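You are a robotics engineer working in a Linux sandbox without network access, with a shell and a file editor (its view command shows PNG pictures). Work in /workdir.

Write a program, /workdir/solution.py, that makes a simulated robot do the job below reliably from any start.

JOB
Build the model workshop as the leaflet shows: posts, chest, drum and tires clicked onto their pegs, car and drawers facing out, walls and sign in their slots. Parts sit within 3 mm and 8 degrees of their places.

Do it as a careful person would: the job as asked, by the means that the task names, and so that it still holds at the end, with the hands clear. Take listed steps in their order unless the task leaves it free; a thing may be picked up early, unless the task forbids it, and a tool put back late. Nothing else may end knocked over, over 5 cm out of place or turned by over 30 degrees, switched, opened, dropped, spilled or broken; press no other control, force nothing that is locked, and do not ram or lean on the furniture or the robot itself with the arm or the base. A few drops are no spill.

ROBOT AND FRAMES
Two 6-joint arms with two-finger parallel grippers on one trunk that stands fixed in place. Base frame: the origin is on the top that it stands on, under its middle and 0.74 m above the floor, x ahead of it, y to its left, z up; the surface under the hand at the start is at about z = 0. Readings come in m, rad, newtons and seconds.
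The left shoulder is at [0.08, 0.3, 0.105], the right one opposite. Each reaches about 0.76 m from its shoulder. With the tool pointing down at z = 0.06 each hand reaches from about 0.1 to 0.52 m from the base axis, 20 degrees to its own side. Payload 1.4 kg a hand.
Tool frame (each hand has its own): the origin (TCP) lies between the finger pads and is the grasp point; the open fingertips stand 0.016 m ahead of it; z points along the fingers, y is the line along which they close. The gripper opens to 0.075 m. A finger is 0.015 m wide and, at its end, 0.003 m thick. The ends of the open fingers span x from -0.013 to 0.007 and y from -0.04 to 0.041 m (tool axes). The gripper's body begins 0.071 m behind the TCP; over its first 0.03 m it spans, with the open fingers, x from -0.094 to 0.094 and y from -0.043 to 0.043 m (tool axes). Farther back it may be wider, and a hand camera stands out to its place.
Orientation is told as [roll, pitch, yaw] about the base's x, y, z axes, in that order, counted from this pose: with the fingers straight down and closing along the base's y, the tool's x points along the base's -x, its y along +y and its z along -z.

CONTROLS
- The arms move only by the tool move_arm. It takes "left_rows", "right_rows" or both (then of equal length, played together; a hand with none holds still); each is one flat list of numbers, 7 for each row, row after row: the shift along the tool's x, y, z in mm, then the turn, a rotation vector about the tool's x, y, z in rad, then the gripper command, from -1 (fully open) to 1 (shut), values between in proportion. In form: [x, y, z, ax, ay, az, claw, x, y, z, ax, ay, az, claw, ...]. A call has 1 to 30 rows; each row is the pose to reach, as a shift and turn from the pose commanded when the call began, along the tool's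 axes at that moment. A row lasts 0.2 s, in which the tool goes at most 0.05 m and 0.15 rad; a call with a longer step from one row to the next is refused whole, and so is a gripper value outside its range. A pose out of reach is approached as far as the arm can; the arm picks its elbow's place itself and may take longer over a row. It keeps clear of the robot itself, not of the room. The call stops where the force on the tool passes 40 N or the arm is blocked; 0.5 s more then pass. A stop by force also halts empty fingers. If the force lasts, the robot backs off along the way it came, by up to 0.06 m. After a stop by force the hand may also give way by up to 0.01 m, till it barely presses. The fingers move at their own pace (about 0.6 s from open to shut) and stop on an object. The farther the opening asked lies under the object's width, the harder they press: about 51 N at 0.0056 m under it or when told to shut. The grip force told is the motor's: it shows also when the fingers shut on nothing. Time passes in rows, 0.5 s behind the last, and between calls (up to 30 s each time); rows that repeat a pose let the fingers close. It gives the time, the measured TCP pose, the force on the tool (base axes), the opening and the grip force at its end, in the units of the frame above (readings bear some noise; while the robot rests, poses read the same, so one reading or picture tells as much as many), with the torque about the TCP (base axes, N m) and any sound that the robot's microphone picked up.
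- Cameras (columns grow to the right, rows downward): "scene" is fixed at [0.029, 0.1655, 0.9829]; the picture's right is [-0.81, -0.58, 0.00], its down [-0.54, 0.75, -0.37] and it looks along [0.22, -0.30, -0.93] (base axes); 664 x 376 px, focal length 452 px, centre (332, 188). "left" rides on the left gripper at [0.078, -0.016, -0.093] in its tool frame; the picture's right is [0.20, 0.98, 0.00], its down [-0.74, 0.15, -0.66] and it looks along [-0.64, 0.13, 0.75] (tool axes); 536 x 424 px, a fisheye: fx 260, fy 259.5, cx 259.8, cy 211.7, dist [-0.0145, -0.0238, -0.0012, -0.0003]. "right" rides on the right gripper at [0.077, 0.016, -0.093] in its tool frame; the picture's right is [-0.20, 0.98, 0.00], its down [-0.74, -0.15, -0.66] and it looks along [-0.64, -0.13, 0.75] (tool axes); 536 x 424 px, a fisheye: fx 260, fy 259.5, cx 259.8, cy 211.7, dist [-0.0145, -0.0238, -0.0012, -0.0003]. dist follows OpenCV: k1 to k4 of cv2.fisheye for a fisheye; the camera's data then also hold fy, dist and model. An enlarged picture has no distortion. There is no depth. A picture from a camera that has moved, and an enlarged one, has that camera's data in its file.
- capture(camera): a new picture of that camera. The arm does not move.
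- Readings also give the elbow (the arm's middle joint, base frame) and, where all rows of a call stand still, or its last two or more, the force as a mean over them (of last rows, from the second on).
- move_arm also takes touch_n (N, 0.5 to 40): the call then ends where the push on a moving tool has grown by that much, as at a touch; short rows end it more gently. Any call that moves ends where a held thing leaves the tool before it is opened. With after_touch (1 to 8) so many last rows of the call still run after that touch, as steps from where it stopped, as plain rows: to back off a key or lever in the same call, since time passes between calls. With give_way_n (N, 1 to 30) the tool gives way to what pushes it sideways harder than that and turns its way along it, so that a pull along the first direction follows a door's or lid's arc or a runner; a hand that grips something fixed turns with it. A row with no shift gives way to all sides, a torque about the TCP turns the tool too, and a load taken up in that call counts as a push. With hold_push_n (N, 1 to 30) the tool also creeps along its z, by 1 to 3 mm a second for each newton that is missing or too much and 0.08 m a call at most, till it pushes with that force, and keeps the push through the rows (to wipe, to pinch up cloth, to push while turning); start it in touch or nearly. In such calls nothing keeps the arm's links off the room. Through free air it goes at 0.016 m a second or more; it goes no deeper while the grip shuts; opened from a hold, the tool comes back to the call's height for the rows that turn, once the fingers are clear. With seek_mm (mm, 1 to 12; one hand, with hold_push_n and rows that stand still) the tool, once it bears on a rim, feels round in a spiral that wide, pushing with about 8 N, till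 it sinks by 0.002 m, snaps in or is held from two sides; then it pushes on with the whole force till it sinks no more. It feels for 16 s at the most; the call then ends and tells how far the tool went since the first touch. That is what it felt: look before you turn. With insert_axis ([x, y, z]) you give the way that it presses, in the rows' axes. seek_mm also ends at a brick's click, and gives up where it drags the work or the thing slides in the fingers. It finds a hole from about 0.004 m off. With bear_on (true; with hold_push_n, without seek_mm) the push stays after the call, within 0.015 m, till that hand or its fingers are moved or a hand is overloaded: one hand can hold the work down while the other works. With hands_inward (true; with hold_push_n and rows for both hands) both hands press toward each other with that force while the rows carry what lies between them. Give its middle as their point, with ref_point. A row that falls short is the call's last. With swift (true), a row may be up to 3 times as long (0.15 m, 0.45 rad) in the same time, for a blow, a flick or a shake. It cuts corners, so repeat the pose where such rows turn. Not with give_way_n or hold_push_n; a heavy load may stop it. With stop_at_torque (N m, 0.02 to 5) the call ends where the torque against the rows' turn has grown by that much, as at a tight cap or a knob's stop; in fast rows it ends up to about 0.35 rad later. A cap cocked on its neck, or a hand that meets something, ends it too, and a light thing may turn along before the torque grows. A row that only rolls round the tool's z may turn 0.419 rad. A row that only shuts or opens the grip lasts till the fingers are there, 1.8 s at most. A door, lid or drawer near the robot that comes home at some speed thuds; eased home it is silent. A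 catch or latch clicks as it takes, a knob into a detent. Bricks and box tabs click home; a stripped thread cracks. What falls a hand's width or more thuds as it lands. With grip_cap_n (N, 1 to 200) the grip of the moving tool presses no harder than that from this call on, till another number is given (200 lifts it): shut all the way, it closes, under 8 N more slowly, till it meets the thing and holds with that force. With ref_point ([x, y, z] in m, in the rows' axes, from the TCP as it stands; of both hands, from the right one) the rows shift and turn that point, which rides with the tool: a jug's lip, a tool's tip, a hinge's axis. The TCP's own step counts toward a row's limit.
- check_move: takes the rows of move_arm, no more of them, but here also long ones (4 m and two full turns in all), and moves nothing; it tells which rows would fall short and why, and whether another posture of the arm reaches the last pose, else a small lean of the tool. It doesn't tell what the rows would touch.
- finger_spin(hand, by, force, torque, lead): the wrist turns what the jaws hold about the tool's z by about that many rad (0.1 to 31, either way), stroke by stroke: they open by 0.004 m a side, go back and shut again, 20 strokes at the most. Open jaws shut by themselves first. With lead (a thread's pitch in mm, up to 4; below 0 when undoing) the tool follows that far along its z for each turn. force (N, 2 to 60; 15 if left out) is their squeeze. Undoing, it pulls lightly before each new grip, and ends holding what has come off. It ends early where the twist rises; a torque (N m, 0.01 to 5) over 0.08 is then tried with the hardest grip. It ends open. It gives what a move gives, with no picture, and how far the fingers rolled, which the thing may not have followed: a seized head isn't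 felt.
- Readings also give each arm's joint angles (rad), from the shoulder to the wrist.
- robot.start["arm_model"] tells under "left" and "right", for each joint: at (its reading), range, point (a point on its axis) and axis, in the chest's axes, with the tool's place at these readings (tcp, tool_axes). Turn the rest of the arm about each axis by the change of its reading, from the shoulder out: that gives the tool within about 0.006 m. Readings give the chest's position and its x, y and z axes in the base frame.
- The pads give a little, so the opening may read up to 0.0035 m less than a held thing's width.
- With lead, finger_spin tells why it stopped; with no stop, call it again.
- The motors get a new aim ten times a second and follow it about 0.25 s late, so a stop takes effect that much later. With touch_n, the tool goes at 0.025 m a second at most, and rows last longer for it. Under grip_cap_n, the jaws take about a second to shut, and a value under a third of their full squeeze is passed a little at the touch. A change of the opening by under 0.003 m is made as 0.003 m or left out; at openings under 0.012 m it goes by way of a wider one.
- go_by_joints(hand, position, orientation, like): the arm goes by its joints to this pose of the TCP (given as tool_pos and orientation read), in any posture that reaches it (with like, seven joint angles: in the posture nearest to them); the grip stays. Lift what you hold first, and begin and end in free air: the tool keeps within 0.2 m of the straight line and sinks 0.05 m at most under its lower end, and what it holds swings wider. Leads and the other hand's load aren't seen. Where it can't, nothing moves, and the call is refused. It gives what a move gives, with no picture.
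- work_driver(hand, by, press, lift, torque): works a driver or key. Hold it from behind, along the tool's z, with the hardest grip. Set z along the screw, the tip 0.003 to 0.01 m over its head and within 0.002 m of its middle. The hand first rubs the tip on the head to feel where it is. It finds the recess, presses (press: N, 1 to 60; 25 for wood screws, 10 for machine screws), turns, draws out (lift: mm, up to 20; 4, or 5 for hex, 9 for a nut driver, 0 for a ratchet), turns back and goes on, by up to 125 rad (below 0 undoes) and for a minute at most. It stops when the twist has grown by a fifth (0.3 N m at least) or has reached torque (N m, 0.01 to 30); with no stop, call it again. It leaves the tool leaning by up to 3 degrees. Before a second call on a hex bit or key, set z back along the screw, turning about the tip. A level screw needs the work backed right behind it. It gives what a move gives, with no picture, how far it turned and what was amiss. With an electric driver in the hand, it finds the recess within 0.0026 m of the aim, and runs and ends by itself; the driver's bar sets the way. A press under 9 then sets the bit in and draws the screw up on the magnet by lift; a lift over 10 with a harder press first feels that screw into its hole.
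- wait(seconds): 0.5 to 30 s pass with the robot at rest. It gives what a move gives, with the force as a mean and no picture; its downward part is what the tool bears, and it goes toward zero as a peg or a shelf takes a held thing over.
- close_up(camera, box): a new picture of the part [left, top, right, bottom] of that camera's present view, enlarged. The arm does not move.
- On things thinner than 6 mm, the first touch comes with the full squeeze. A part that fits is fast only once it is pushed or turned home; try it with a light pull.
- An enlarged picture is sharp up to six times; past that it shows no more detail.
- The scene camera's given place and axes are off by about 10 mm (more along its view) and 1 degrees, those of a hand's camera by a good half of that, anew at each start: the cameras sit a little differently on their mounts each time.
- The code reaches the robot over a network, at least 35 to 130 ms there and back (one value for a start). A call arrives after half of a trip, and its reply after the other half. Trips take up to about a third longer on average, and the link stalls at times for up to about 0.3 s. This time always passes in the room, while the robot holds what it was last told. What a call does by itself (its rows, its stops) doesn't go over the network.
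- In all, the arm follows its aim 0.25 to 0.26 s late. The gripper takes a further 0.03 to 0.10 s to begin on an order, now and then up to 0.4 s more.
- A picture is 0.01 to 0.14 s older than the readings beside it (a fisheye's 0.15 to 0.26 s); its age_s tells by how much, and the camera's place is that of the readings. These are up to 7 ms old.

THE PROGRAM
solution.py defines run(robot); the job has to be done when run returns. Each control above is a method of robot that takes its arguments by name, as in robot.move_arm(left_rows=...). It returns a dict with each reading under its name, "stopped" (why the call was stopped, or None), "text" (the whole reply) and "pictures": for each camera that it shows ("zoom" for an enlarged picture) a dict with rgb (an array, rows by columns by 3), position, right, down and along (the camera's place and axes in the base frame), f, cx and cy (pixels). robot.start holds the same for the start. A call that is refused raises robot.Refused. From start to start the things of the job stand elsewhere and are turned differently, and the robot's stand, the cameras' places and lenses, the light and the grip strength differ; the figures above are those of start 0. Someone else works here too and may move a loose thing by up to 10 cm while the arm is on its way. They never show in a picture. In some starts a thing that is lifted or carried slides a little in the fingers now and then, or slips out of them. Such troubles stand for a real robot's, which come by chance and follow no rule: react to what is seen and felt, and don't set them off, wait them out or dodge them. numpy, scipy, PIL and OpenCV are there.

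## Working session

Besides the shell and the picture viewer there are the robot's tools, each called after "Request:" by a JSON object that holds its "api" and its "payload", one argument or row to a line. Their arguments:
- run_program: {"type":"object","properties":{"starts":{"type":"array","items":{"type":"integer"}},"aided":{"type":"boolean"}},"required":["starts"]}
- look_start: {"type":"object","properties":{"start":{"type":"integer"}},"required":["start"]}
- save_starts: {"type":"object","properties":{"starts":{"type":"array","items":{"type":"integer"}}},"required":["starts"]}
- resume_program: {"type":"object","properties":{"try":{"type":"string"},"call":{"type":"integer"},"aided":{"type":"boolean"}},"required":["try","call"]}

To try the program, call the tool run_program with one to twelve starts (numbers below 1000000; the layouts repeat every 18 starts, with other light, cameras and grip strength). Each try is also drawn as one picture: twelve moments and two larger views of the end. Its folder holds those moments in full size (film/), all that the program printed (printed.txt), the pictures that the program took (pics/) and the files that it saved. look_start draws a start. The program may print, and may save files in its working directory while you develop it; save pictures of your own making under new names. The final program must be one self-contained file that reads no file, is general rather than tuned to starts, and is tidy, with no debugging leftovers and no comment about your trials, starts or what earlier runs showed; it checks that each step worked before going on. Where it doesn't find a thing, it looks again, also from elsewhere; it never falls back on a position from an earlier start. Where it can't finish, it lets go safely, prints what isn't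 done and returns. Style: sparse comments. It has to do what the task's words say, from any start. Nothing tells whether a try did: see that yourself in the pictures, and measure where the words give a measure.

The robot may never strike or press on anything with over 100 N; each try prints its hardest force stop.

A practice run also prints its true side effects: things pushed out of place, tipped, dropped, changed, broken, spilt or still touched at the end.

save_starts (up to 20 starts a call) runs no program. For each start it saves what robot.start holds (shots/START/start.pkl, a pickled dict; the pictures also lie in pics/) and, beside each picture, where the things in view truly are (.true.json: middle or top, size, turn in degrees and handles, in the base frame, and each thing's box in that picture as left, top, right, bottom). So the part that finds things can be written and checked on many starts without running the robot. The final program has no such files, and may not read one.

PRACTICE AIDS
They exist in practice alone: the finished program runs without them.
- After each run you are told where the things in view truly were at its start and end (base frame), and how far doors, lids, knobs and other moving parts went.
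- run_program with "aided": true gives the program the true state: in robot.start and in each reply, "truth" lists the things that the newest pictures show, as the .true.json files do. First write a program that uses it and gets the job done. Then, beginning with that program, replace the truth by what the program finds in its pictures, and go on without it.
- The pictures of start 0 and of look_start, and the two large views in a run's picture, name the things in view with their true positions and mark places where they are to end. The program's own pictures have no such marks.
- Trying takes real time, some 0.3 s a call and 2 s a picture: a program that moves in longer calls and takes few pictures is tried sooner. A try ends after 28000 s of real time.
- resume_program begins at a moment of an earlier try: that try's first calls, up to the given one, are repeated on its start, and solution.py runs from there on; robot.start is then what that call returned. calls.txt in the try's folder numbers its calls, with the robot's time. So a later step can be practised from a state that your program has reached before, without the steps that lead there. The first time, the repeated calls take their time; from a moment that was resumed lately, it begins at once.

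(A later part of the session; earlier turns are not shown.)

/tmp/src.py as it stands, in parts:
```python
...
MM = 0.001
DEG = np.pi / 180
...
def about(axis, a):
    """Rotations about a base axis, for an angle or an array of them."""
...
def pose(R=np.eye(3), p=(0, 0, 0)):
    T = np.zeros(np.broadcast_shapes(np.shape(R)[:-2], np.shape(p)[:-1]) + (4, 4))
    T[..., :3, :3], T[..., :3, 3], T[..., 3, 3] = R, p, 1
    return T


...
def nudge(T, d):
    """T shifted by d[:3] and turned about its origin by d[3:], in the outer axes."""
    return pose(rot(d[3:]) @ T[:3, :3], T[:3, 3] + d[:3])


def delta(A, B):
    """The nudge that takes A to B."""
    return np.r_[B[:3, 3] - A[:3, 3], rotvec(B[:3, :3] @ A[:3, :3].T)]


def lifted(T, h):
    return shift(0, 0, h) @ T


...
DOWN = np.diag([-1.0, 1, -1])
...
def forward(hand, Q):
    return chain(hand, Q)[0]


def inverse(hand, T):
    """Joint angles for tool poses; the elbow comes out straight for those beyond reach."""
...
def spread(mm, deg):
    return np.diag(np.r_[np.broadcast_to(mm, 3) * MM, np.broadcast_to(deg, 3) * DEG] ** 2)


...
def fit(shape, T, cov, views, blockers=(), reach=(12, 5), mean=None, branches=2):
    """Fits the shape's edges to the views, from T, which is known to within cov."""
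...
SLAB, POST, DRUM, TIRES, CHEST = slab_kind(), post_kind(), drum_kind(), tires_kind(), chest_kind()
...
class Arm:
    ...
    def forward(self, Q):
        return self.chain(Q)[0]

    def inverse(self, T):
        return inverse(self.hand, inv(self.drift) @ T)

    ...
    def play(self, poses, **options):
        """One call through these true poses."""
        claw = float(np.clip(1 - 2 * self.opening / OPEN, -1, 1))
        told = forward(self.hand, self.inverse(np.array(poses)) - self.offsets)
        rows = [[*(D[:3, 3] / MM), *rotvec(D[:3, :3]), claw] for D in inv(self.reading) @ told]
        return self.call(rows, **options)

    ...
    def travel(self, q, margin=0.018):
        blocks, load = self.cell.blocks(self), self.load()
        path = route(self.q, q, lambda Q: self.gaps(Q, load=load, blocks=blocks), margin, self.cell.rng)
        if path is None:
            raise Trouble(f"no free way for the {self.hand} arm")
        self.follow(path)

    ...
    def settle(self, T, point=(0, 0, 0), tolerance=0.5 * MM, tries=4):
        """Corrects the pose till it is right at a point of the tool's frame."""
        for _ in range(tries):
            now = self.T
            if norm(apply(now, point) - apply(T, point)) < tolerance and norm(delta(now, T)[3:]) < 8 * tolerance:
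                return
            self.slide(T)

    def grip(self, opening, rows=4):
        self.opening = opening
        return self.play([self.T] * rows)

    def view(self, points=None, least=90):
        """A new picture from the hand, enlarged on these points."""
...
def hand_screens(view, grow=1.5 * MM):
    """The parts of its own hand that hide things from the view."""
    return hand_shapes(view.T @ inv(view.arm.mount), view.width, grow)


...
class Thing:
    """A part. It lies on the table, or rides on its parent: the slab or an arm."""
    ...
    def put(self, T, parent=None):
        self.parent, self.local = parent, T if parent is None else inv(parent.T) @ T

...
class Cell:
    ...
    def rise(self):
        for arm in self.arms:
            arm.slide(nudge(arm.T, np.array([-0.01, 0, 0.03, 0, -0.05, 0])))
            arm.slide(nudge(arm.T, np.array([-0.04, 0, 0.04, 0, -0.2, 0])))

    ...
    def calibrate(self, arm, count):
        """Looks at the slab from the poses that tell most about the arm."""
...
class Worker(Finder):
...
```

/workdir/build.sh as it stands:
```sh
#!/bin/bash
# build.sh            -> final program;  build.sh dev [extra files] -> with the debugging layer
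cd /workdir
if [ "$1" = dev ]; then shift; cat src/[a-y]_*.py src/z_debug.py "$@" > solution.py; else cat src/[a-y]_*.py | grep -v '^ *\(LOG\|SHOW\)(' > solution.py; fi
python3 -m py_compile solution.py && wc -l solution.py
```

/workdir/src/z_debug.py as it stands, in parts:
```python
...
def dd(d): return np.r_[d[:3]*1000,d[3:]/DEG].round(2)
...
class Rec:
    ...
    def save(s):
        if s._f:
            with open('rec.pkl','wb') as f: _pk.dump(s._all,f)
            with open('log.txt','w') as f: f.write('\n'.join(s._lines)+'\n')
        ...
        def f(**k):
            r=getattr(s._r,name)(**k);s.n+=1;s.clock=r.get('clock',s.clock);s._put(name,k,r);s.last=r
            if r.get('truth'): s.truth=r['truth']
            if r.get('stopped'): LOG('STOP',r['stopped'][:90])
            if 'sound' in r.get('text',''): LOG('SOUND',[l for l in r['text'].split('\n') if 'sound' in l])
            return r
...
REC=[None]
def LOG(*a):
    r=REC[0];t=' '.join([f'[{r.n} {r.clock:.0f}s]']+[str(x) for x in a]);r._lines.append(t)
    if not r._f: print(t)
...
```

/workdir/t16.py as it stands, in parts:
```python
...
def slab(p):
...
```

View /workdir/v/a.png

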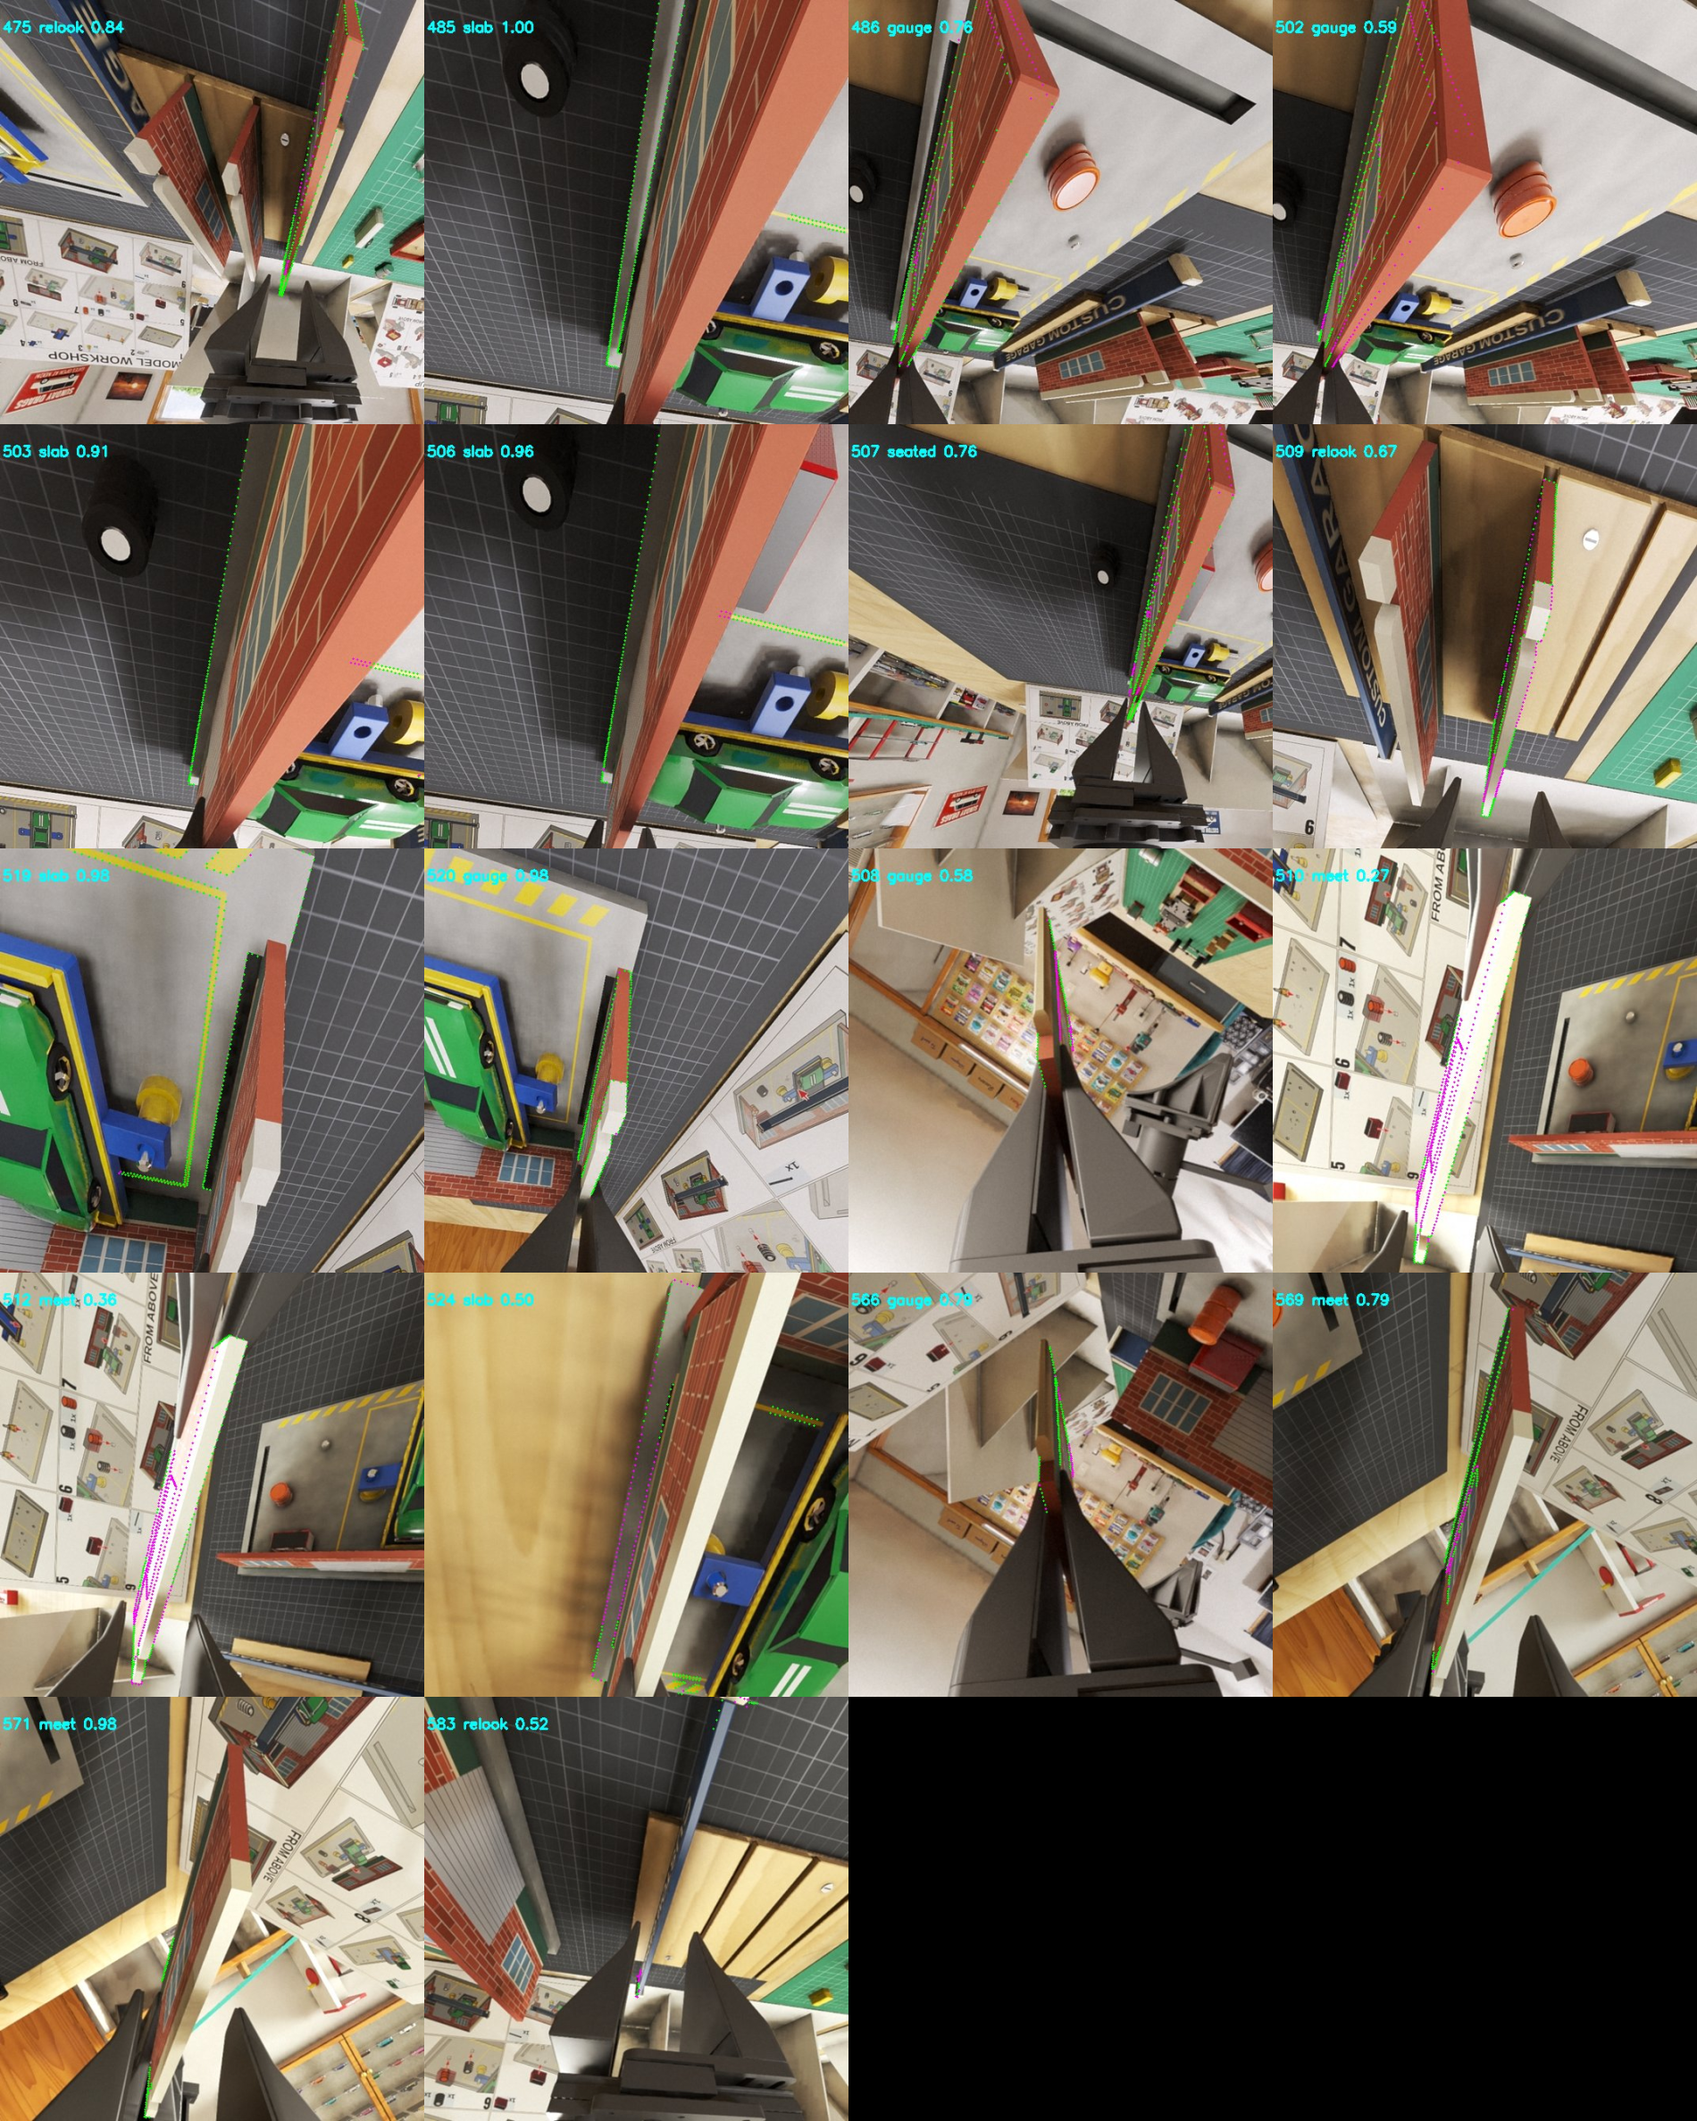

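```bash
cd /workdir && export OMP_NUM_THREADS=1 OPENBLAS_NUM_THREADS=1 && cat > exp/x5.py <<'E'
def run(robot):
    REC[0]=robot=Rec(robot)
    try: main(robot)
    except Exception: LOG(_tb.format_exc())
    finally: robot.save()
def main(robot):
    cell=Worker(robot);cal=cell.calibration;left,right=cell.arms;rng=np.random.default_rng(int(abs(right.T[0,3])*1e7))
    cell.rise();cell.calibrate(right,4);arm=right
    cell.slab=Thing(SLAB,cal.slab);cell.things.append(cell.slab);cell.fixed=[];out=[]
    def S1(T): arm.play([T]*4)
    def S2(T):
        a=arm.T;arm.play([nudge(a,delta(a,T)*min(k/5,1)) for k in range(1,8)])
    def S3(T):
        q=arm.inverse(T);A=np.array([.3,.6,.6,.6,1.1,.7])*DEG*[1,1,-1,1,1,1]
        arm.play(arm.forward(q+np.array([1,1,-.8,-.8,.62,.62,-.46,-.46,.3,.3,0,0])[:,None]*A))
    def S4(T):
        q=arm.inverse(T);d=arm.inverse(lifted(T,.008))-q;d=np.where(d<0,-1,1)*np.maximum(abs(d),np.array([.5,1,1.2,1.2,1.8,1.2])*DEG)
        arm.play(arm.forward(q+np.array([.6,1,1,.7,.45,.25,.1,0,0])[:,None]*d))
    def S0(T): arm.play([T]*2)
    for yaw,p in ((0.9,(0.3,-0.06,0.11)),(-0.4,(0.36,-0.1,0.11))):
        base=pose(about(2,yaw)@DOWN,p);arm.travel(arm.inverse(base));arm.grip(0.014)
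        for rep in range(4):
            for S in (S0,S1,S2,S3,S4):
                T=nudge(base,np.r_[rng.uniform(-2,2,3)*MM,rng.uniform(-.5,.5,3)*DEG]);E=[];V=[]
                for it in range(4):
                    S(T);E.append(dd(delta(T,arm.T)))
                    if rep<2 and S in(S1,S3,S4) and it>0:
                        v=arm.view();f=fit(SLAB.shape,cell.slab.T,spread(4,1.5),[v],hand_screens(v,4*MM),(12,6,3));cell.slab.put(f.T)
                        V.append(dd(delta(T,inv(f.T)@arm.T))-dd(delta(T,arm.T)))
                arm.play([arm.T]*3);E.append(dd(delta(T,arm.T)))
                a=arm.T;arm.play([lifted(a,-k*MM) for k in (1,2,3,3)]);E.append(dd(delta(lifted(a,-3*MM),arm.T)))
                out.append((yaw,S.__name__,np.array(E),np.array(V)))
    T=pose(about(1,-0.6)@DOWN,(0.33,-0.1,0.16));arm.travel(arm.inverse(T));arm.settle(T)
    a=arm.T;arm.play([a]*6,hold_push_n=5,insert_axis=[float(v) for v in -a[2,:3]]);LOG('axis',dd(delta(a,arm.T)),a[:3,2])
    _pk.dump(out,open('settle.pkl','wb'))
E
./build.sh dev exp/x5.py
```

```text
1816 solution.py
```

Request:
{"api": "run_program", "payload": {
  "starts": [3,4,8],
  "aided": true
}}

```text
start 3: the program ran to its end; ended at 490 s after 301 calls; force stops 0; side effects: none; picture: runs/015_start3/film.png
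truly, at the start (base frame, m): workshop floor slab middle [0.383, -0.009, 0.013], turned -94.0 degrees; long brick wall middle [0.376, 0.311, 0.051], turned -5.0 degrees; notched brick wall middle [0.372, 0.266, 0.051], turned -5.0 degrees; notched brick wall middle [0.367, 0.221, 0.051], turned -5.0 degrees; workshop sign middle [0.363, 0.176, 0.021], turned -5.0 degrees; lift deck middle [0.324, -0.203, 0.009], turned -100.0 degrees; show coupe middle [0.277, -0.325, 0.015], turned 76.0 degrees; lift post middle [0.188, -0.279, 0.009], turned 24.0 degrees; lift post middle [0.403, -0.294, 0.009], turned -6.0 degrees; tool chest middle [0.225, 0.061, 0.01], turned 156.0 degrees; oil drum middle [0.435, -0.181, 0.01], turned -60.0 degrees; tire stack middle [0.185, -0.101, 0.012], turned -15.0 degrees; dashboard middle [0.395, 0.417, 0.017], turned -95.0 degrees; push bar middle [0.481, 0.424, 0.01], turned -95.0 degrees; windshield middle [0.3, 0.421, 0.015], turned -95.0 degrees; pickup bed middle [0.403, 0.502, 0.014], turned -95.0 degrees
truly, at the end (base frame, m): workshop floor slab middle [0.383, -0.009, 0.013], turned -94.0 degrees; long brick wall middle [0.376, 0.311, 0.051], turned -5.0 degrees; notched brick wall middle [0.372, 0.266, 0.051], turned -5.0 degrees; notched brick wall middle [0.367, 0.221, 0.051], turned -5.0 degrees; workshop sign middle [0.363, 0.176, 0.021], turned -5.0 degrees; lift deck middle [0.324, -0.203, 0.009], turned -100.0 degrees; show coupe middle [0.277, -0.325, 0.015], turned 76.0 degrees; lift post middle [0.188, -0.279, 0.009], turned 24.0 degrees; lift post middle [0.403, -0.294, 0.009], turned -6.0 degrees; tool chest middle [0.225, 0.061, 0.01], turned 156.0 degrees; oil drum middle [0.435, -0.181, 0.01], turned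 -60.0 degrees; windshield middle [0.3, 0.421, 0.015], turned -95.0 degrees; open cab middle [0.309, 0.51, 0.019], turned -95.0 degrees; model workshop leaflet middle [0.581, -0.112, 0.133], turned -95.0 degrees; dashboard middle [0.395, 0.417, 0.017], turned -95.0 degrees; pickup bed middle [0.403, 0.502, 0.014], turned -95.0 degrees

start 4: the program ran to its end; ended at 478 s after 300 calls; force stops 0; side effects: none; picture: runs/015_start4/film.png
truly, at the start (base frame, m): workshop floor slab middle [0.385, 0.016, 0.013], turned -95.0 degrees; long brick wall middle [0.41, 0.317, 0.051], turned -3.0 degrees; notched brick wall middle [0.408, 0.272, 0.051], turned -3.0 degrees; notched brick wall middle [0.405, 0.227, 0.051], turned -3.0 degrees; workshop sign middle [0.403, 0.183, 0.021], turned -3.0 degrees; lift deck middle [0.262, -0.188, 0.009], turned -86.0 degrees; show coupe middle [0.277, -0.315, 0.016], turned -161.0 degrees; lift post middle [0.258, -0.011, 0.009], turned 23.0 degrees; lift post middle [0.382, -0.262, 0.009], turned 142.0 degrees; tool chest middle [0.415, -0.195, 0.01], turned -103.0 degrees; oil drum middle [0.508, -0.012, 0.01], turned -137.0 degrees; tire stack middle [0.478, -0.243, 0.013], turned 176.0 degrees; dashboard middle [0.426, 0.424, 0.017], turned -93.0 degrees; windshield middle [0.331, 0.424, 0.015], turned -93.0 degrees; push bar middle [0.512, 0.435, 0.01], turned -93.0 degrees; open cab middle [0.336, 0.514, 0.019], turned -93.0 degrees
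truly, at the end (base frame, m): workshop floor slab middle [0.385, 0.016, 0.013], turned -95.0 degrees; long brick wall middle [0.41, 0.317, 0.051], turned -3.0 degrees; notched brick wall middle [0.408, 0.272, 0.051], turned -3.0 degrees; notched brick wall middle [0.405, 0.227, 0.051], turned -3.0 degrees; workshop sign middle [0.403, 0.183, 0.021], turned -3.0 degrees; lift deck middle [0.262, -0.188, 0.009], turned -86.0 degrees; show coupe middle [0.277, -0.315, 0.016], turned -161.0 degrees; lift post middle [0.258, -0.011, 0.009], turned 23.0 degrees; lift post middle [0.382, -0.262, 0.009], turned 142.0 degrees; tool chest middle [0.415, -0.195, 0.01], turned -103.0 degrees; oil drum middle [0.508, -0.012, 0.01], turned -137.0 degrees; tire stack middle [0.478, -0.243, 0.013], turned 176.0 degrees; windshield middle [0.331, 0.424, 0.015], turned -93.0 degrees; open cab middle [0.336, 0.514, 0.019], turned -93.0 degrees; dashboard middle [0.426, 0.424, 0.017], turned -93.0 degrees; model workshop leaflet middle [0.632, -0.098, 0.133], turned -93.0 degrees

start 8: the program ran to its end; ended at 1 s after 1 calls; force stops 0; side effects: none; picture: runs/015_start8/film.png
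truly, at the start (base frame, m): workshop floor slab middle [0.286, -0.005, 0.013], turned 1.0 degrees; long brick wall middle [0.325, 0.271, 0.051], turned 4.0 degrees; notched brick wall middle [0.329, 0.226, 0.051], turned 4.0 degrees; notched brick wall middle [0.332, 0.181, 0.051], turned 4.0 degrees; workshop sign middle [0.336, 0.137, 0.021], turned 4.0 degrees; lift deck middle [0.399, -0.181, 0.009], turned -122.0 degrees; show coupe middle [0.433, -0.371, 0.015], turned 57.0 degrees; lift post middle [0.204, -0.138, 0.008], turned 164.0 degrees; lift post middle [0.268, -0.315, 0.009], turned 63.0 degrees; tool chest middle [0.272, -0.218, 0.01], turned -78.0 degrees; oil drum middle [0.348, -0.364, 0.01], turned 115.0 degrees; tire stack middle [0.274, -0.37, 0.013], turned -57.0 degrees; dashboard middle [0.327, 0.379, 0.017], turned -86.0 degrees; push bar middle [0.411, 0.4, 0.01], turned -86.0 degrees; flat box leaflet middle [0.563, 0.332, 0.133], turned 94.0 degrees; windshield middle [0.233, 0.367, 0.015], turned -86.0 degrees
truly, at the end (base frame, m): workshop floor slab middle [0.286, -0.005, 0.013], turned 1.0 degrees; long brick wall middle [0.325, 0.271, 0.051], turned 4.0 degrees; notched brick wall middle [0.329, 0.226, 0.051], turned 4.0 degrees; notched brick wall middle [0.332, 0.181, 0.051], turned 4.0 degrees; workshop sign middle [0.336, 0.137, 0.021], turned 4.0 degrees; lift deck middle [0.399, -0.181, 0.009], turned -122.0 degrees; show coupe middle [0.433, -0.371, 0.015], turned 57.0 degrees; lift post middle [0.204, -0.138, 0.008], turned 164.0 degrees; lift post middle [0.268, -0.315, 0.009], turned 63.0 degrees; tool chest middle [0.272, -0.218, 0.01], turned -78.0 degrees; oil drum middle [0.348, -0.364, 0.01], turned 115.0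 degrees; tire stack middle [0.274, -0.37, 0.013], turned -57.0 degrees; dashboard middle [0.327, 0.379, 0.017], turned -86.0 degrees; push bar middle [0.411, 0.4, 0.01], turned -86.0 degrees; flat box leaflet middle [0.563, 0.332, 0.133], turned 94.0 degrees; windshield middle [0.233, 0.367, 0.015], turned -86.0 degrees
```

```bash
cd /workdir; ls; wc -l src/*; cat build.sh; ls runs | tail -20
```

```text
__pycache__
bench.py
build.sh
cal1.pkl
cal2.pkl
cal3.pkl
cal4.pkl
dev.py
ed.py
exp
fake.py
lib0.py
meas.py
mont.py
ov.py
pics
rc.py
refine.py
rep.py
replay.py
runs
shots
solution.py
src
start0
t1.py
t10.py
t11.py
t12.py
t13.py
t14.py
t15.py
t16.py
t17.py
t18.py
t19.py
t2.py
t20.py
t21.py
t22.py
t23.py
t24.py
t25.py
t26.py
t27.py
t28.py
t29.py
t3.py
t4.py
t5.py
t6.py
t7.py
t8.py
t9.py
v
views.pkl
  195 src/a_geom.py
  157 src/b_arm.py
  307 src/c_vision.py
  176 src/d_parts.py
  184 src/e_motion.py
  124 src/f_calib.py
  155 src/g_cell.py
  142 src/h_plan.py
  118 src/i_find.py
  166 src/j_hands.py
   57 src/z_debug.py
 1781 total
#!/bin/bash
# build.sh            -> final program;  build.sh dev [extra files] -> with the debugging layer
cd /workdir
if [ "$1" = dev ]; then shift; cat src/[a-y]_*.py src/z_debug.py "$@" > solution.py; else cat src/[a-y]_*.py | grep -v '^ *\(LOG\|SHOW\)(' > solution.py; fi
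python3 -m py_compile solution.py && wc -l solution.py
008_start4
008_start9
009_start13
010_start0
010_start13
010_start7
011_start0
011_start3
011_start9
012_start3
013_start3
014_start0
014_start1
014_start10
014_start14
014_start5
014_start7
015_start3
015_start4
015_start8
```

```bash
cd /workdir; cat exp/x5.py; cat runs/015_start8/log.txt | tail -20; grep -i axis runs/015_start3/log.txt runs/015_start4/log.txt
```

```text
def run(robot):
    REC[0]=robot=Rec(robot)
    try: main(robot)
    except Exception: LOG(_tb.format_exc())
    finally: robot.save()
def main(robot):
    cell=Worker(robot);cal=cell.calibration;left,right=cell.arms;rng=np.random.default_rng(int(abs(right.T[0,3])*1e7))
    cell.rise();cell.calibrate(right,4);arm=right
    cell.slab=Thing(SLAB,cal.slab);cell.things.append(cell.slab);cell.fixed=[];out=[]
    def S1(T): arm.play([T]*4)
    def S2(T):
        a=arm.T;arm.play([nudge(a,delta(a,T)*min(k/5,1)) for k in range(1,8)])
    def S3(T):
        q=arm.inverse(T);A=np.array([.3,.6,.6,.6,1.1,.7])*DEG*[1,1,-1,1,1,1]
        arm.play(arm.forward(q+np.array([1,1,-.8,-.8,.62,.62,-.46,-.46,.3,.3,0,0])[:,None]*A))
    def S4(T):
        q=arm.inverse(T);d=arm.inverse(lifted(T,.008))-q;d=np.where(d<0,-1,1)*np.maximum(abs(d),np.array([.5,1,1.2,1.2,1.8,1.2])*DEG)
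        arm.play(arm.forward(q+np.array([.6,1,1,.7,.45,.25,.1,0,0])[:,None]*d))
    def S0(T): arm.play([T]*2)
    for yaw,p in ((0.9,(0.3,-0.06,0.11)),(-0.4,(0.36,-0.1,0.11))):
        base=pose(about(2,yaw)@DOWN,p);arm.travel(arm.inverse(base));arm.grip(0.014)
        for rep in range(4):
            for S in (S0,S1,S2,S3,S4):
                T=nudge(base,np.r_[rng.uniform(-2,2,3)*MM,rng.uniform(-.5,.5,3)*DEG]);E=[];V=[]
                for it in range(4):
                    S(T);E.append(dd(delta(T,arm.T)))
                    if rep<2 and S in(S1,S3,S4) and it>0:
                        v=arm.view();f=fit(SLAB.shape,cell.slab.T,spread(4,1.5),[v],hand_screens(v,4*MM),(12,6,3));cell.slab.put(f.T)
                        V.append(dd(delta(T,inv(f.T)@arm.T))-dd(delta(T,arm.T)))
                arm.play([arm.T]*3);E.append(dd(delta(T,arm.T)))
                a=arm.T;arm.play([lifted(a,-k*MM) for k in (1,2,3,3)]);E.append(dd(delta(lifted(a,-3*MM),arm.T)))
                out.append((yaw,S.__name__,np.array(E),np.array(V)))
    T=pose(about(1,-0.6)@DOWN,(0.33,-0.1,0.16));arm.travel(arm.inverse(T));arm.settle(T)
    a=arm.T;arm.play([a]*6,hold_push_n=5,insert_axis=[float(v) for v in -a[2,:3]]);LOG('axis',dd(delta(a,arm.T)),a[:3,2])
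    _pk.dump(out,open('settle.pkl','wb'))
[1 1s] Traceback (most recent call last):
  File "solution.py", line 1784, in run
    try: main(robot)
         ~~~~^^^^^^^
  File "solution.py", line 1789, in main
    cell.rise();cell.calibrate(right,4);arm=right
    ~~~~~~~~~^^
  File "solution.py", line 1255, in rise
    arm.slide(nudge(arm.T, np.array([-0.01, 0, 0.03, 0, -0.05, 0])))
    ~~~~~~~~~^^^^^^^^^^^^^^^^^^^^^^^^^^^^^^^^^^^^^^^^^^^^^^^^^^^^^^^
  File "solution.py", line 961, in slide
    raise Trouble(f"the {self.hand} hand fell short")
<run_path>.Trouble: the left hand fell short

runs/015_start3/log.txt:[301 490s] axis [ -1.12  -0.32 -17.9   -0.29   0.29   0.1 ] [ 0.561 -0.001 -0.828]
runs/015_start4/log.txt:[300 478s] axis [  0.72  -1.36 -17.95  -0.27   0.11  -0.15] [ 0.564  0.001 -0.826]
```

```bash
cd /workdir; cat src/a_geom.py src/b_arm.py
```

```text
"""Builds the model workshop with two arms, guided by the hand cameras."""
import copy
import functools
import itertools

import cv2
import numpy as np
from numpy.linalg import inv
from scipy.optimize import least_squares
from scipy.spatial import ConvexHull
from scipy.spatial.distance import cdist

MM = 0.001
DEG = np.pi / 180
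EX, EY, EZ = np.eye(3)
HANDS = ("left", "right")


class Trouble(Exception):
    """A step did not work out."""


# ---------------------------------------------------------------- geometry

def rot(v):
    return cv2.Rodrigues(np.asarray(v, float))[0]


def rotvec(R):
    w = 0.5 * np.array([R[2, 1] - R[1, 2], R[0, 2] - R[2, 0], R[1, 0] - R[0, 1]])
    s, c = np.linalg.norm(w), 0.5 * (R[0, 0] + R[1, 1] + R[2, 2] - 1)
    if s < 1e-4 and c < 0:
        return cv2.Rodrigues(np.ascontiguousarray(R[:3, :3]))[0].ravel()
    return w if s < 1e-9 else w * (np.arctan2(s, c) / s)


def about(axis, a):
    """Rotations about a base axis, for an angle or an array of them."""
    i, j = (axis + 1) % 3, (axis + 2) % 3
    R = np.zeros(np.shape(a) + (3, 3))
    R[..., axis, axis] = 1
    R[..., i, i] = R[..., j, j] = np.cos(a)
    R[..., i, j], R[..., j, i] = -np.sin(a), np.sin(a)
    return R


def pose(R=np.eye(3), p=(0, 0, 0)):
    T = np.zeros(np.broadcast_shapes(np.shape(R)[:-2], np.shape(p)[:-1]) + (4, 4))
    T[..., :3, :3], T[..., :3, 3], T[..., 3, 3] = R, p, 1
    return T


def shift(x, y, z):
    return pose(p=(x, y, z))


def turn(v):
    return pose(rot(v))


def apply(T, P):
    return np.asarray(P) @ T[:3, :3].T + T[:3, 3]


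def apply_all(T, P):
    return P @ np.swapaxes(T[..., :3, :3], -1, -2) + T[..., None, :3, 3]


def nudge(T, d):
    """T shifted by d[:3] and turned about its origin by d[3:], in the outer axes."""
    return pose(rot(d[3:]) @ T[:3, :3], T[:3, 3] + d[:3])


def delta(A, B):
    """The nudge that takes A to B."""
    return np.r_[B[:3, 3] - A[:3, 3], rotvec(B[:3, :3] @ A[:3, :3].T)]


def lifted(T, h):
    return shift(0, 0, h) @ T


def norm(v):
    return np.linalg.norm(v, axis=-1)


def unit(v):
    v = np.asarray(v, float)
    return v / np.maximum(norm(v), 1e-12)[..., None]


def swing(a, b):
    """The least rotation that takes direction a to direction b."""
    w = np.cross(unit(a), unit(b))
    return rot(unit(w) * np.arctan2(norm(w), unit(a) @ unit(b)))


def heading(v):
    return np.arctan2(v[1], v[0])


def wrap(a, period=2 * np.pi):
    return (a + period / 2) % period - period / 2


def ramp(x, lo, hi):
    return np.clip((x - lo) / (hi - lo), 0, 1)


class Solid:
    """A convex piece, given by its corners in mm."""

    def __init__(self, corners, colour=None):
        self.colour = colour
        pts = np.asarray(corners, float) * MM
        hull = ConvexHull(pts)
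        self.points = pts[hull.vertices]
        self.centre = self.points.mean(0)
        self.radius = norm(self.points - self.centre).max()
        _, first, face = np.unique(np.round(hull.equations, 5) + 0.0, axis=0, return_index=True, return_inverse=True)
        face = face.ravel()
        self.n, self.d = hull.equations[first, :3], hull.equations[first, 3]
        ends, sides = [], []
        for i, (tri, near) in enumerate(zip(hull.simplices, hull.neighbors)):
            for k, j in enumerate(near):
                if j > i and face[i] != face[j]:
                    ends.append(pts[np.delete(tri, k)])
                    sides.append((face[i], face[j]))
        self.ends, self.sides = np.array(ends), np.array(sides)
        self.sharp = (self.n[self.sides[:, 0]] * self.n[self.sides[:, 1]]).sum(1) < 0.5

    def entry(self, eye, D, grow=0.0):
        """Where the rays eye + t D go in; inf for those that miss."""
        slope = D @ self.n.T
        t = -(self.n @ eye + self.d - grow) / np.where(np.abs(slope) < 1e-12, 1e-12, slope)
        near = np.where(slope < 0, t, -np.inf).max(1)
        far = np.where(slope >= 0, t, np.inf).min(1)
        return np.where((near < far) & (far > 0), near, np.inf)

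    def gap(self, P):
        return (P @ self.n.T + self.d).max(-1)


def span(v):
    return (-v, v) if np.isscalar(v) else v


def box(x, y, z, colour=None):
    return Solid(list(itertools.product(span(x), span(y), span(z))), colour)


def ring(r, z, at=(0, 0), n=24):
    a = np.arange(n) * 2 * np.pi / n
    return np.c_[at[0] + r * np.cos(a), at[1] + r * np.sin(a), np.full(n, z)]


def lathe(profile, colour=None, at=(0, 0), n=24):
    return Solid(np.vstack([ring(r, z, at, n) for r, z in profile]), colour)


def patch(corners, facing, cue, weight=1.0):
    """The outline of a flat mark (mm) whose inside is richer in `cue`."""
    P = np.asarray(corners, float) * MM
    out = []
    for a, b in zip(P, np.roll(P, -1, 0)):
        away = unit(np.cross(b - a, facing))
        away *= np.sign(away @ (a - P.mean(0)))
        out.append((a, b, away, np.asarray(facing, float), cue, weight))
    return out


def rect(x, y, z):
    x, y = span(x), span(y)
    return np.array([(x[0], y[0], z), (x[1], y[0], z), (x[1], y[1], z), (x[0], y[1], z)], float)


class Block:
    """A box that is in the way, given by its extents (mm) in the frame T."""

    def __init__(self, x, y, z, T=np.eye(4), owner=None):
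        self.extents, self.owner = (x, y, z), owner
        ends = np.sort([span(x), span(y), span(z)]) * MM
        self.T, self.half = T @ shift(*ends.mean(1)), (ends[:, 1] - ends[:, 0]) / 2
        reach = np.abs(self.T[:3, :3]) @ self.half
        self.lo, self.hi = self.T[:3, 3] - reach, self.T[:3, 3] + reach

    def gap(self, P):
        d = np.abs((P - self.T[:3, 3]) @ self.T[:3, :3]) - self.half
        return norm(np.maximum(d, 0)) + np.minimum(d.max(-1), 0)

    def skin(self, spacing):
        """Points all over the box, in the outer frame."""
        axes = [np.linspace(-h, h, int(np.ceil(2 * h / spacing)) + 1) for h in self.half]
        P = np.array(list(itertools.product(*axes)))
        return apply(self.T, P[(np.abs(P) > self.half - 1e-9).any(1)])


# ---------------------------------------------------------------- the arms' geometry (the left mirrors the right)

DOWN = np.diag([-1.0, 1, -1])
MIRROR = np.diag([1.0, -1, 1, 1])
BASE = np.array([0.06, -0.3, 0.105])
SHOULDER, LINKS, KINK = 0.02, np.array([0.264, 0.2522, 0.074]), 0.2401
WRIST_TO_TCP = np.array([0.044, 0, 0.1663])
Q_LOW = np.array([-1.7, -1.2, 0.45, -1.45, 0.45, -2.02])
Q_HIGH = np.array([2.0, 1.95, 2.75, 1.51, 2.69, 2.02])
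OPEN = 0.075
TABLE = 0.002
FAR = 0.04
# A finger's back edge and thickness (mm) at stations along the tool's z; its front edge is straight.
FINGER_Z = (-66, -54, -52, -46, -33, -13, -8, 16)
FINGER_BACK = (-94, -94, -87, -67, -47, -27.5, -23.6, -5)
FINGER_THICK = (23, 23, 23, 22, 16.5, 8.6, 6.7, 3)
FINGER_FRONT = 6.5


def side(hand):
    return 1 if hand == "right" else -1


def chain(hand, Q):
    """The tool's pose, and the shoulder, elbow, wrist joints and wrist motor, for joint angles Q."""
    Q = np.asarray(Q, float)
    pitch = np.cumsum(Q[..., 1:4], -1) - [0, KINK, 0]
    steps = np.stack([np.sin(pitch), 0 * pitch, np.cos(pitch)], -1) * LINKS[:, None]
    steps = np.concatenate([0 * steps[..., :1, :] + [SHOULDER, 0, 0], steps], -2)
    swivel = about(2, Q[..., 0])
    joints = BASE + np.cumsum(steps, -2) @ np.swapaxes(swivel, -1, -2)
    wrist = swivel @ about(1, pitch[..., 2] - np.pi)
    R = wrist @ about(0, np.pi / 2 - Q[..., 4]) @ about(2, -Q[..., 5]) @ DOWN
    T = pose(R, joints[..., 3, :] + R @ WRIST_TO_TCP)
    joints = np.concatenate([joints, joints[..., 3:, :] + 0.045 * wrist[..., None, :, 0]], -2)
    return (T, joints) if hand == "right" else (MIRROR @ T @ MIRROR, joints * [1, -1, 1])


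def forward(hand, Q):
    return chain(hand, Q)[0]


def inverse(hand, T):
    """Joint angles for tool poses; the elbow comes out straight for those beyond reach."""
    T = T if hand == "right" else MIRROR @ T @ MIRROR
    W = T[..., :3, 3] - T[..., :3, :3] @ WRIST_TO_TCP - BASE
    q1 = np.arctan2(W[..., 1], W[..., 0])
    N = about(2, -q1) @ T[..., :3, :3] @ DOWN
    lean = np.arctan2(N[..., 0, 2], N[..., 2, 2])
    out = norm(W[..., :2]) - SHOULDER + LINKS[2] * np.sin(lean)
    up = W[..., 2] + LINKS[2] * np.cos(lean)
    a, b = LINKS[:2]
    bend = np.arccos(np.clip((out ** 2 + up ** 2 - a * a - b * b) / (2 * a * b), -1, 1))
    q2 = np.arctan2(out, up) - np.arctan2(b * np.sin(bend), a + b * np.cos(bend))
    q5 = np.arcsin(np.clip(N[..., 1, 2], -1, 1)) + np.pi / 2
    return np.stack([q1, q2, bend + KINK, lean + np.pi - q2 - bend - KINK, q5,
                     np.arctan2(-N[..., 1, 0], N[..., 1, 1])], -1)


def finger_points():
    """Points on a finger; y counts outward from its pad."""
    points = []
    for z in (16, 12.5, 9, 5, 1, -3, -8, -13, -19, -26, -33, -40, -46, -54, -66):
        back, thick = np.interp(z, FINGER_Z, FINGER_BACK), np.interp(z, FINGER_Z, FINGER_THICK)
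        n = int((FINGER_FRONT - back) / (5 if z > -10 else 11)) + 2
        points += [(x, y, z) for x in np.linspace(back, FINGER_FRONT, n) for y in (0, thick)]
    return np.array(points) * MM


FINGER = finger_points()


def hand_balls(hand, opening, stride=1):
    """Balls that cover the hand, as rows of x, y, z and radius in the tool's frame."""
    finger = np.c_[FINGER + [0, opening / 2, 0], np.full(len(FINGER), (stride - 1) * MM)][::stride]
    plate = [(x, y, -76, 14) for x in (-82, -57, -31, -6) for y in (-32, -11, 11, 32)]
    motor = [(-44, 0, z, 34) for z in (-105, -130, -155, -175)] + [(-83, y, -99, 15) for y in (-6, 6)]
    camera = [(x, side(hand) * (x + 15) * 0.17, -122 + (x + 15) * 0.12, 9) for x in range(0, 70, 12)]
    camera.append((88, side(hand) * 18, -107, 17))
    return np.vstack([finger, finger * [1, -1, 1, 1], np.array(plate + motor + camera) * MM])


def arm_balls(joints):
    """Balls that cover the links, for rows of joint places."""
    stations = [(0, 0.6, 55), (0, 0.8, 55), (1, 0, 60), (1, 0.2, 75), (1, 0.4, 70), (1, 0.6, 60), (1, 0.8, 55),
                (2, 0, 52), (2, 0.5, 48), (3, 0, 45), (3, 1, 42)]
    k, part, radius = np.array(stations).T
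    a, b = joints[..., k.astype(int), :], joints[..., k.astype(int) + 1, :]
    return a + (b - a) * part[:, None], radius * MM


def least_gap(P, radii, blocks, floor):
    """For each row of balls, its least distance from the blocks and the floor, up to FAR."""
    gaps = np.minimum((P[..., 2] - radii - floor).min(1), FAR)
    rows, r = np.repeat(np.arange(len(P)), P.shape[1]), np.tile(radii, len(P))
    P = P.reshape(-1, 3)
    lo, hi = (P - (r + FAR)[:, None]).T.copy(), (P + (r + FAR)[:, None]).T.copy()
    least, most = lo.min(1), hi.max(1)
    for b in blocks:
        if (b.hi > least).all() and (b.lo < most).all():
            near = np.flatnonzero((lo[2] < b.hi[2]) & (lo[1] < b.hi[1]) & (hi[1] > b.lo[1])
                                  & (lo[0] < b.hi[0]) & (hi[0] > b.lo[0]))
            np.minimum.at(gaps, rows[near], b.gap(P[near]) - r[near])
    return gaps


def between(a, b, step=0.025):
    return np.linspace(a, b, int(np.abs(b - a).max() / step) + 2)


def route(start, goal, gaps, margin, rng):
    """Joint waypoints that keep the margin, or less of it near the ends; None if none are found."""
    ends = np.array([start, goal])
    slack = gaps(ends) - 1.5 * MM

    def free(a, b):
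        Q = between(a, b)
        need = np.minimum(margin, (slack + 0.03 * np.maximum(norm(Q[:, None] - ends) - 0.1, 0)).min(1))
        return all((gaps(Q[k::3]) >= need[k::3]).all() for k in range(min(3, len(Q))))

    def shorten(path):
        kept = [0]
        while kept[-1] < len(path) - 1:
            i = kept[-1]
            kept.append(next(j for j in range(len(path) - 1, i, -1) if j == i + 1 or free(path[i], path[j])))
        return [path[i] for i in kept]

    if free(start, goal):
        return [start, goal]
    for back, up in ((0.1, 0), (0.2, 0), (0.15, 0.15), (0.35, 0), (0.3, 0.3), (0.55, 0.1)):
        a, b = np.clip(ends - [0, back, up, -up, 0, 0], Q_LOW, Q_HIGH - 0.05)
        if free(start, a) and free(b, goal) and free(a, b):
            return shorten([start, a, b, goal])
    trees = [([start], [0]), ([goal], [0])]
    lo, hi = np.maximum(ends.min(0) - 0.8, Q_LOW + 0.05), np.minimum(ends.max(0) + 0.8, Q_HIGH - 0.05)
    for k in range(700):
        target, tips = rng.uniform(lo, hi), []
        for nodes, parents in trees[::1 if k % 2 else -1]:
            i = norm(np.array(nodes) - target).argmin()
            if not tips:
                target = nodes[i] + unit(target - nodes[i]) * rng.uniform(0.1, 0.7)
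            if not free(nodes[i], target):
                break
            nodes.append(target)
            parents.append(i)
            tips.append(i)
        if len(tips) == 2:
            halves = []
            for nodes, parents in trees:
                line = [len(nodes) - 1]
                while line[-1]:
                    line.append(parents[line[-1]])
                halves.append([nodes[i] for i in line])
            return shorten(halves[0][::-1] + halves[1][1:])
    return None
```

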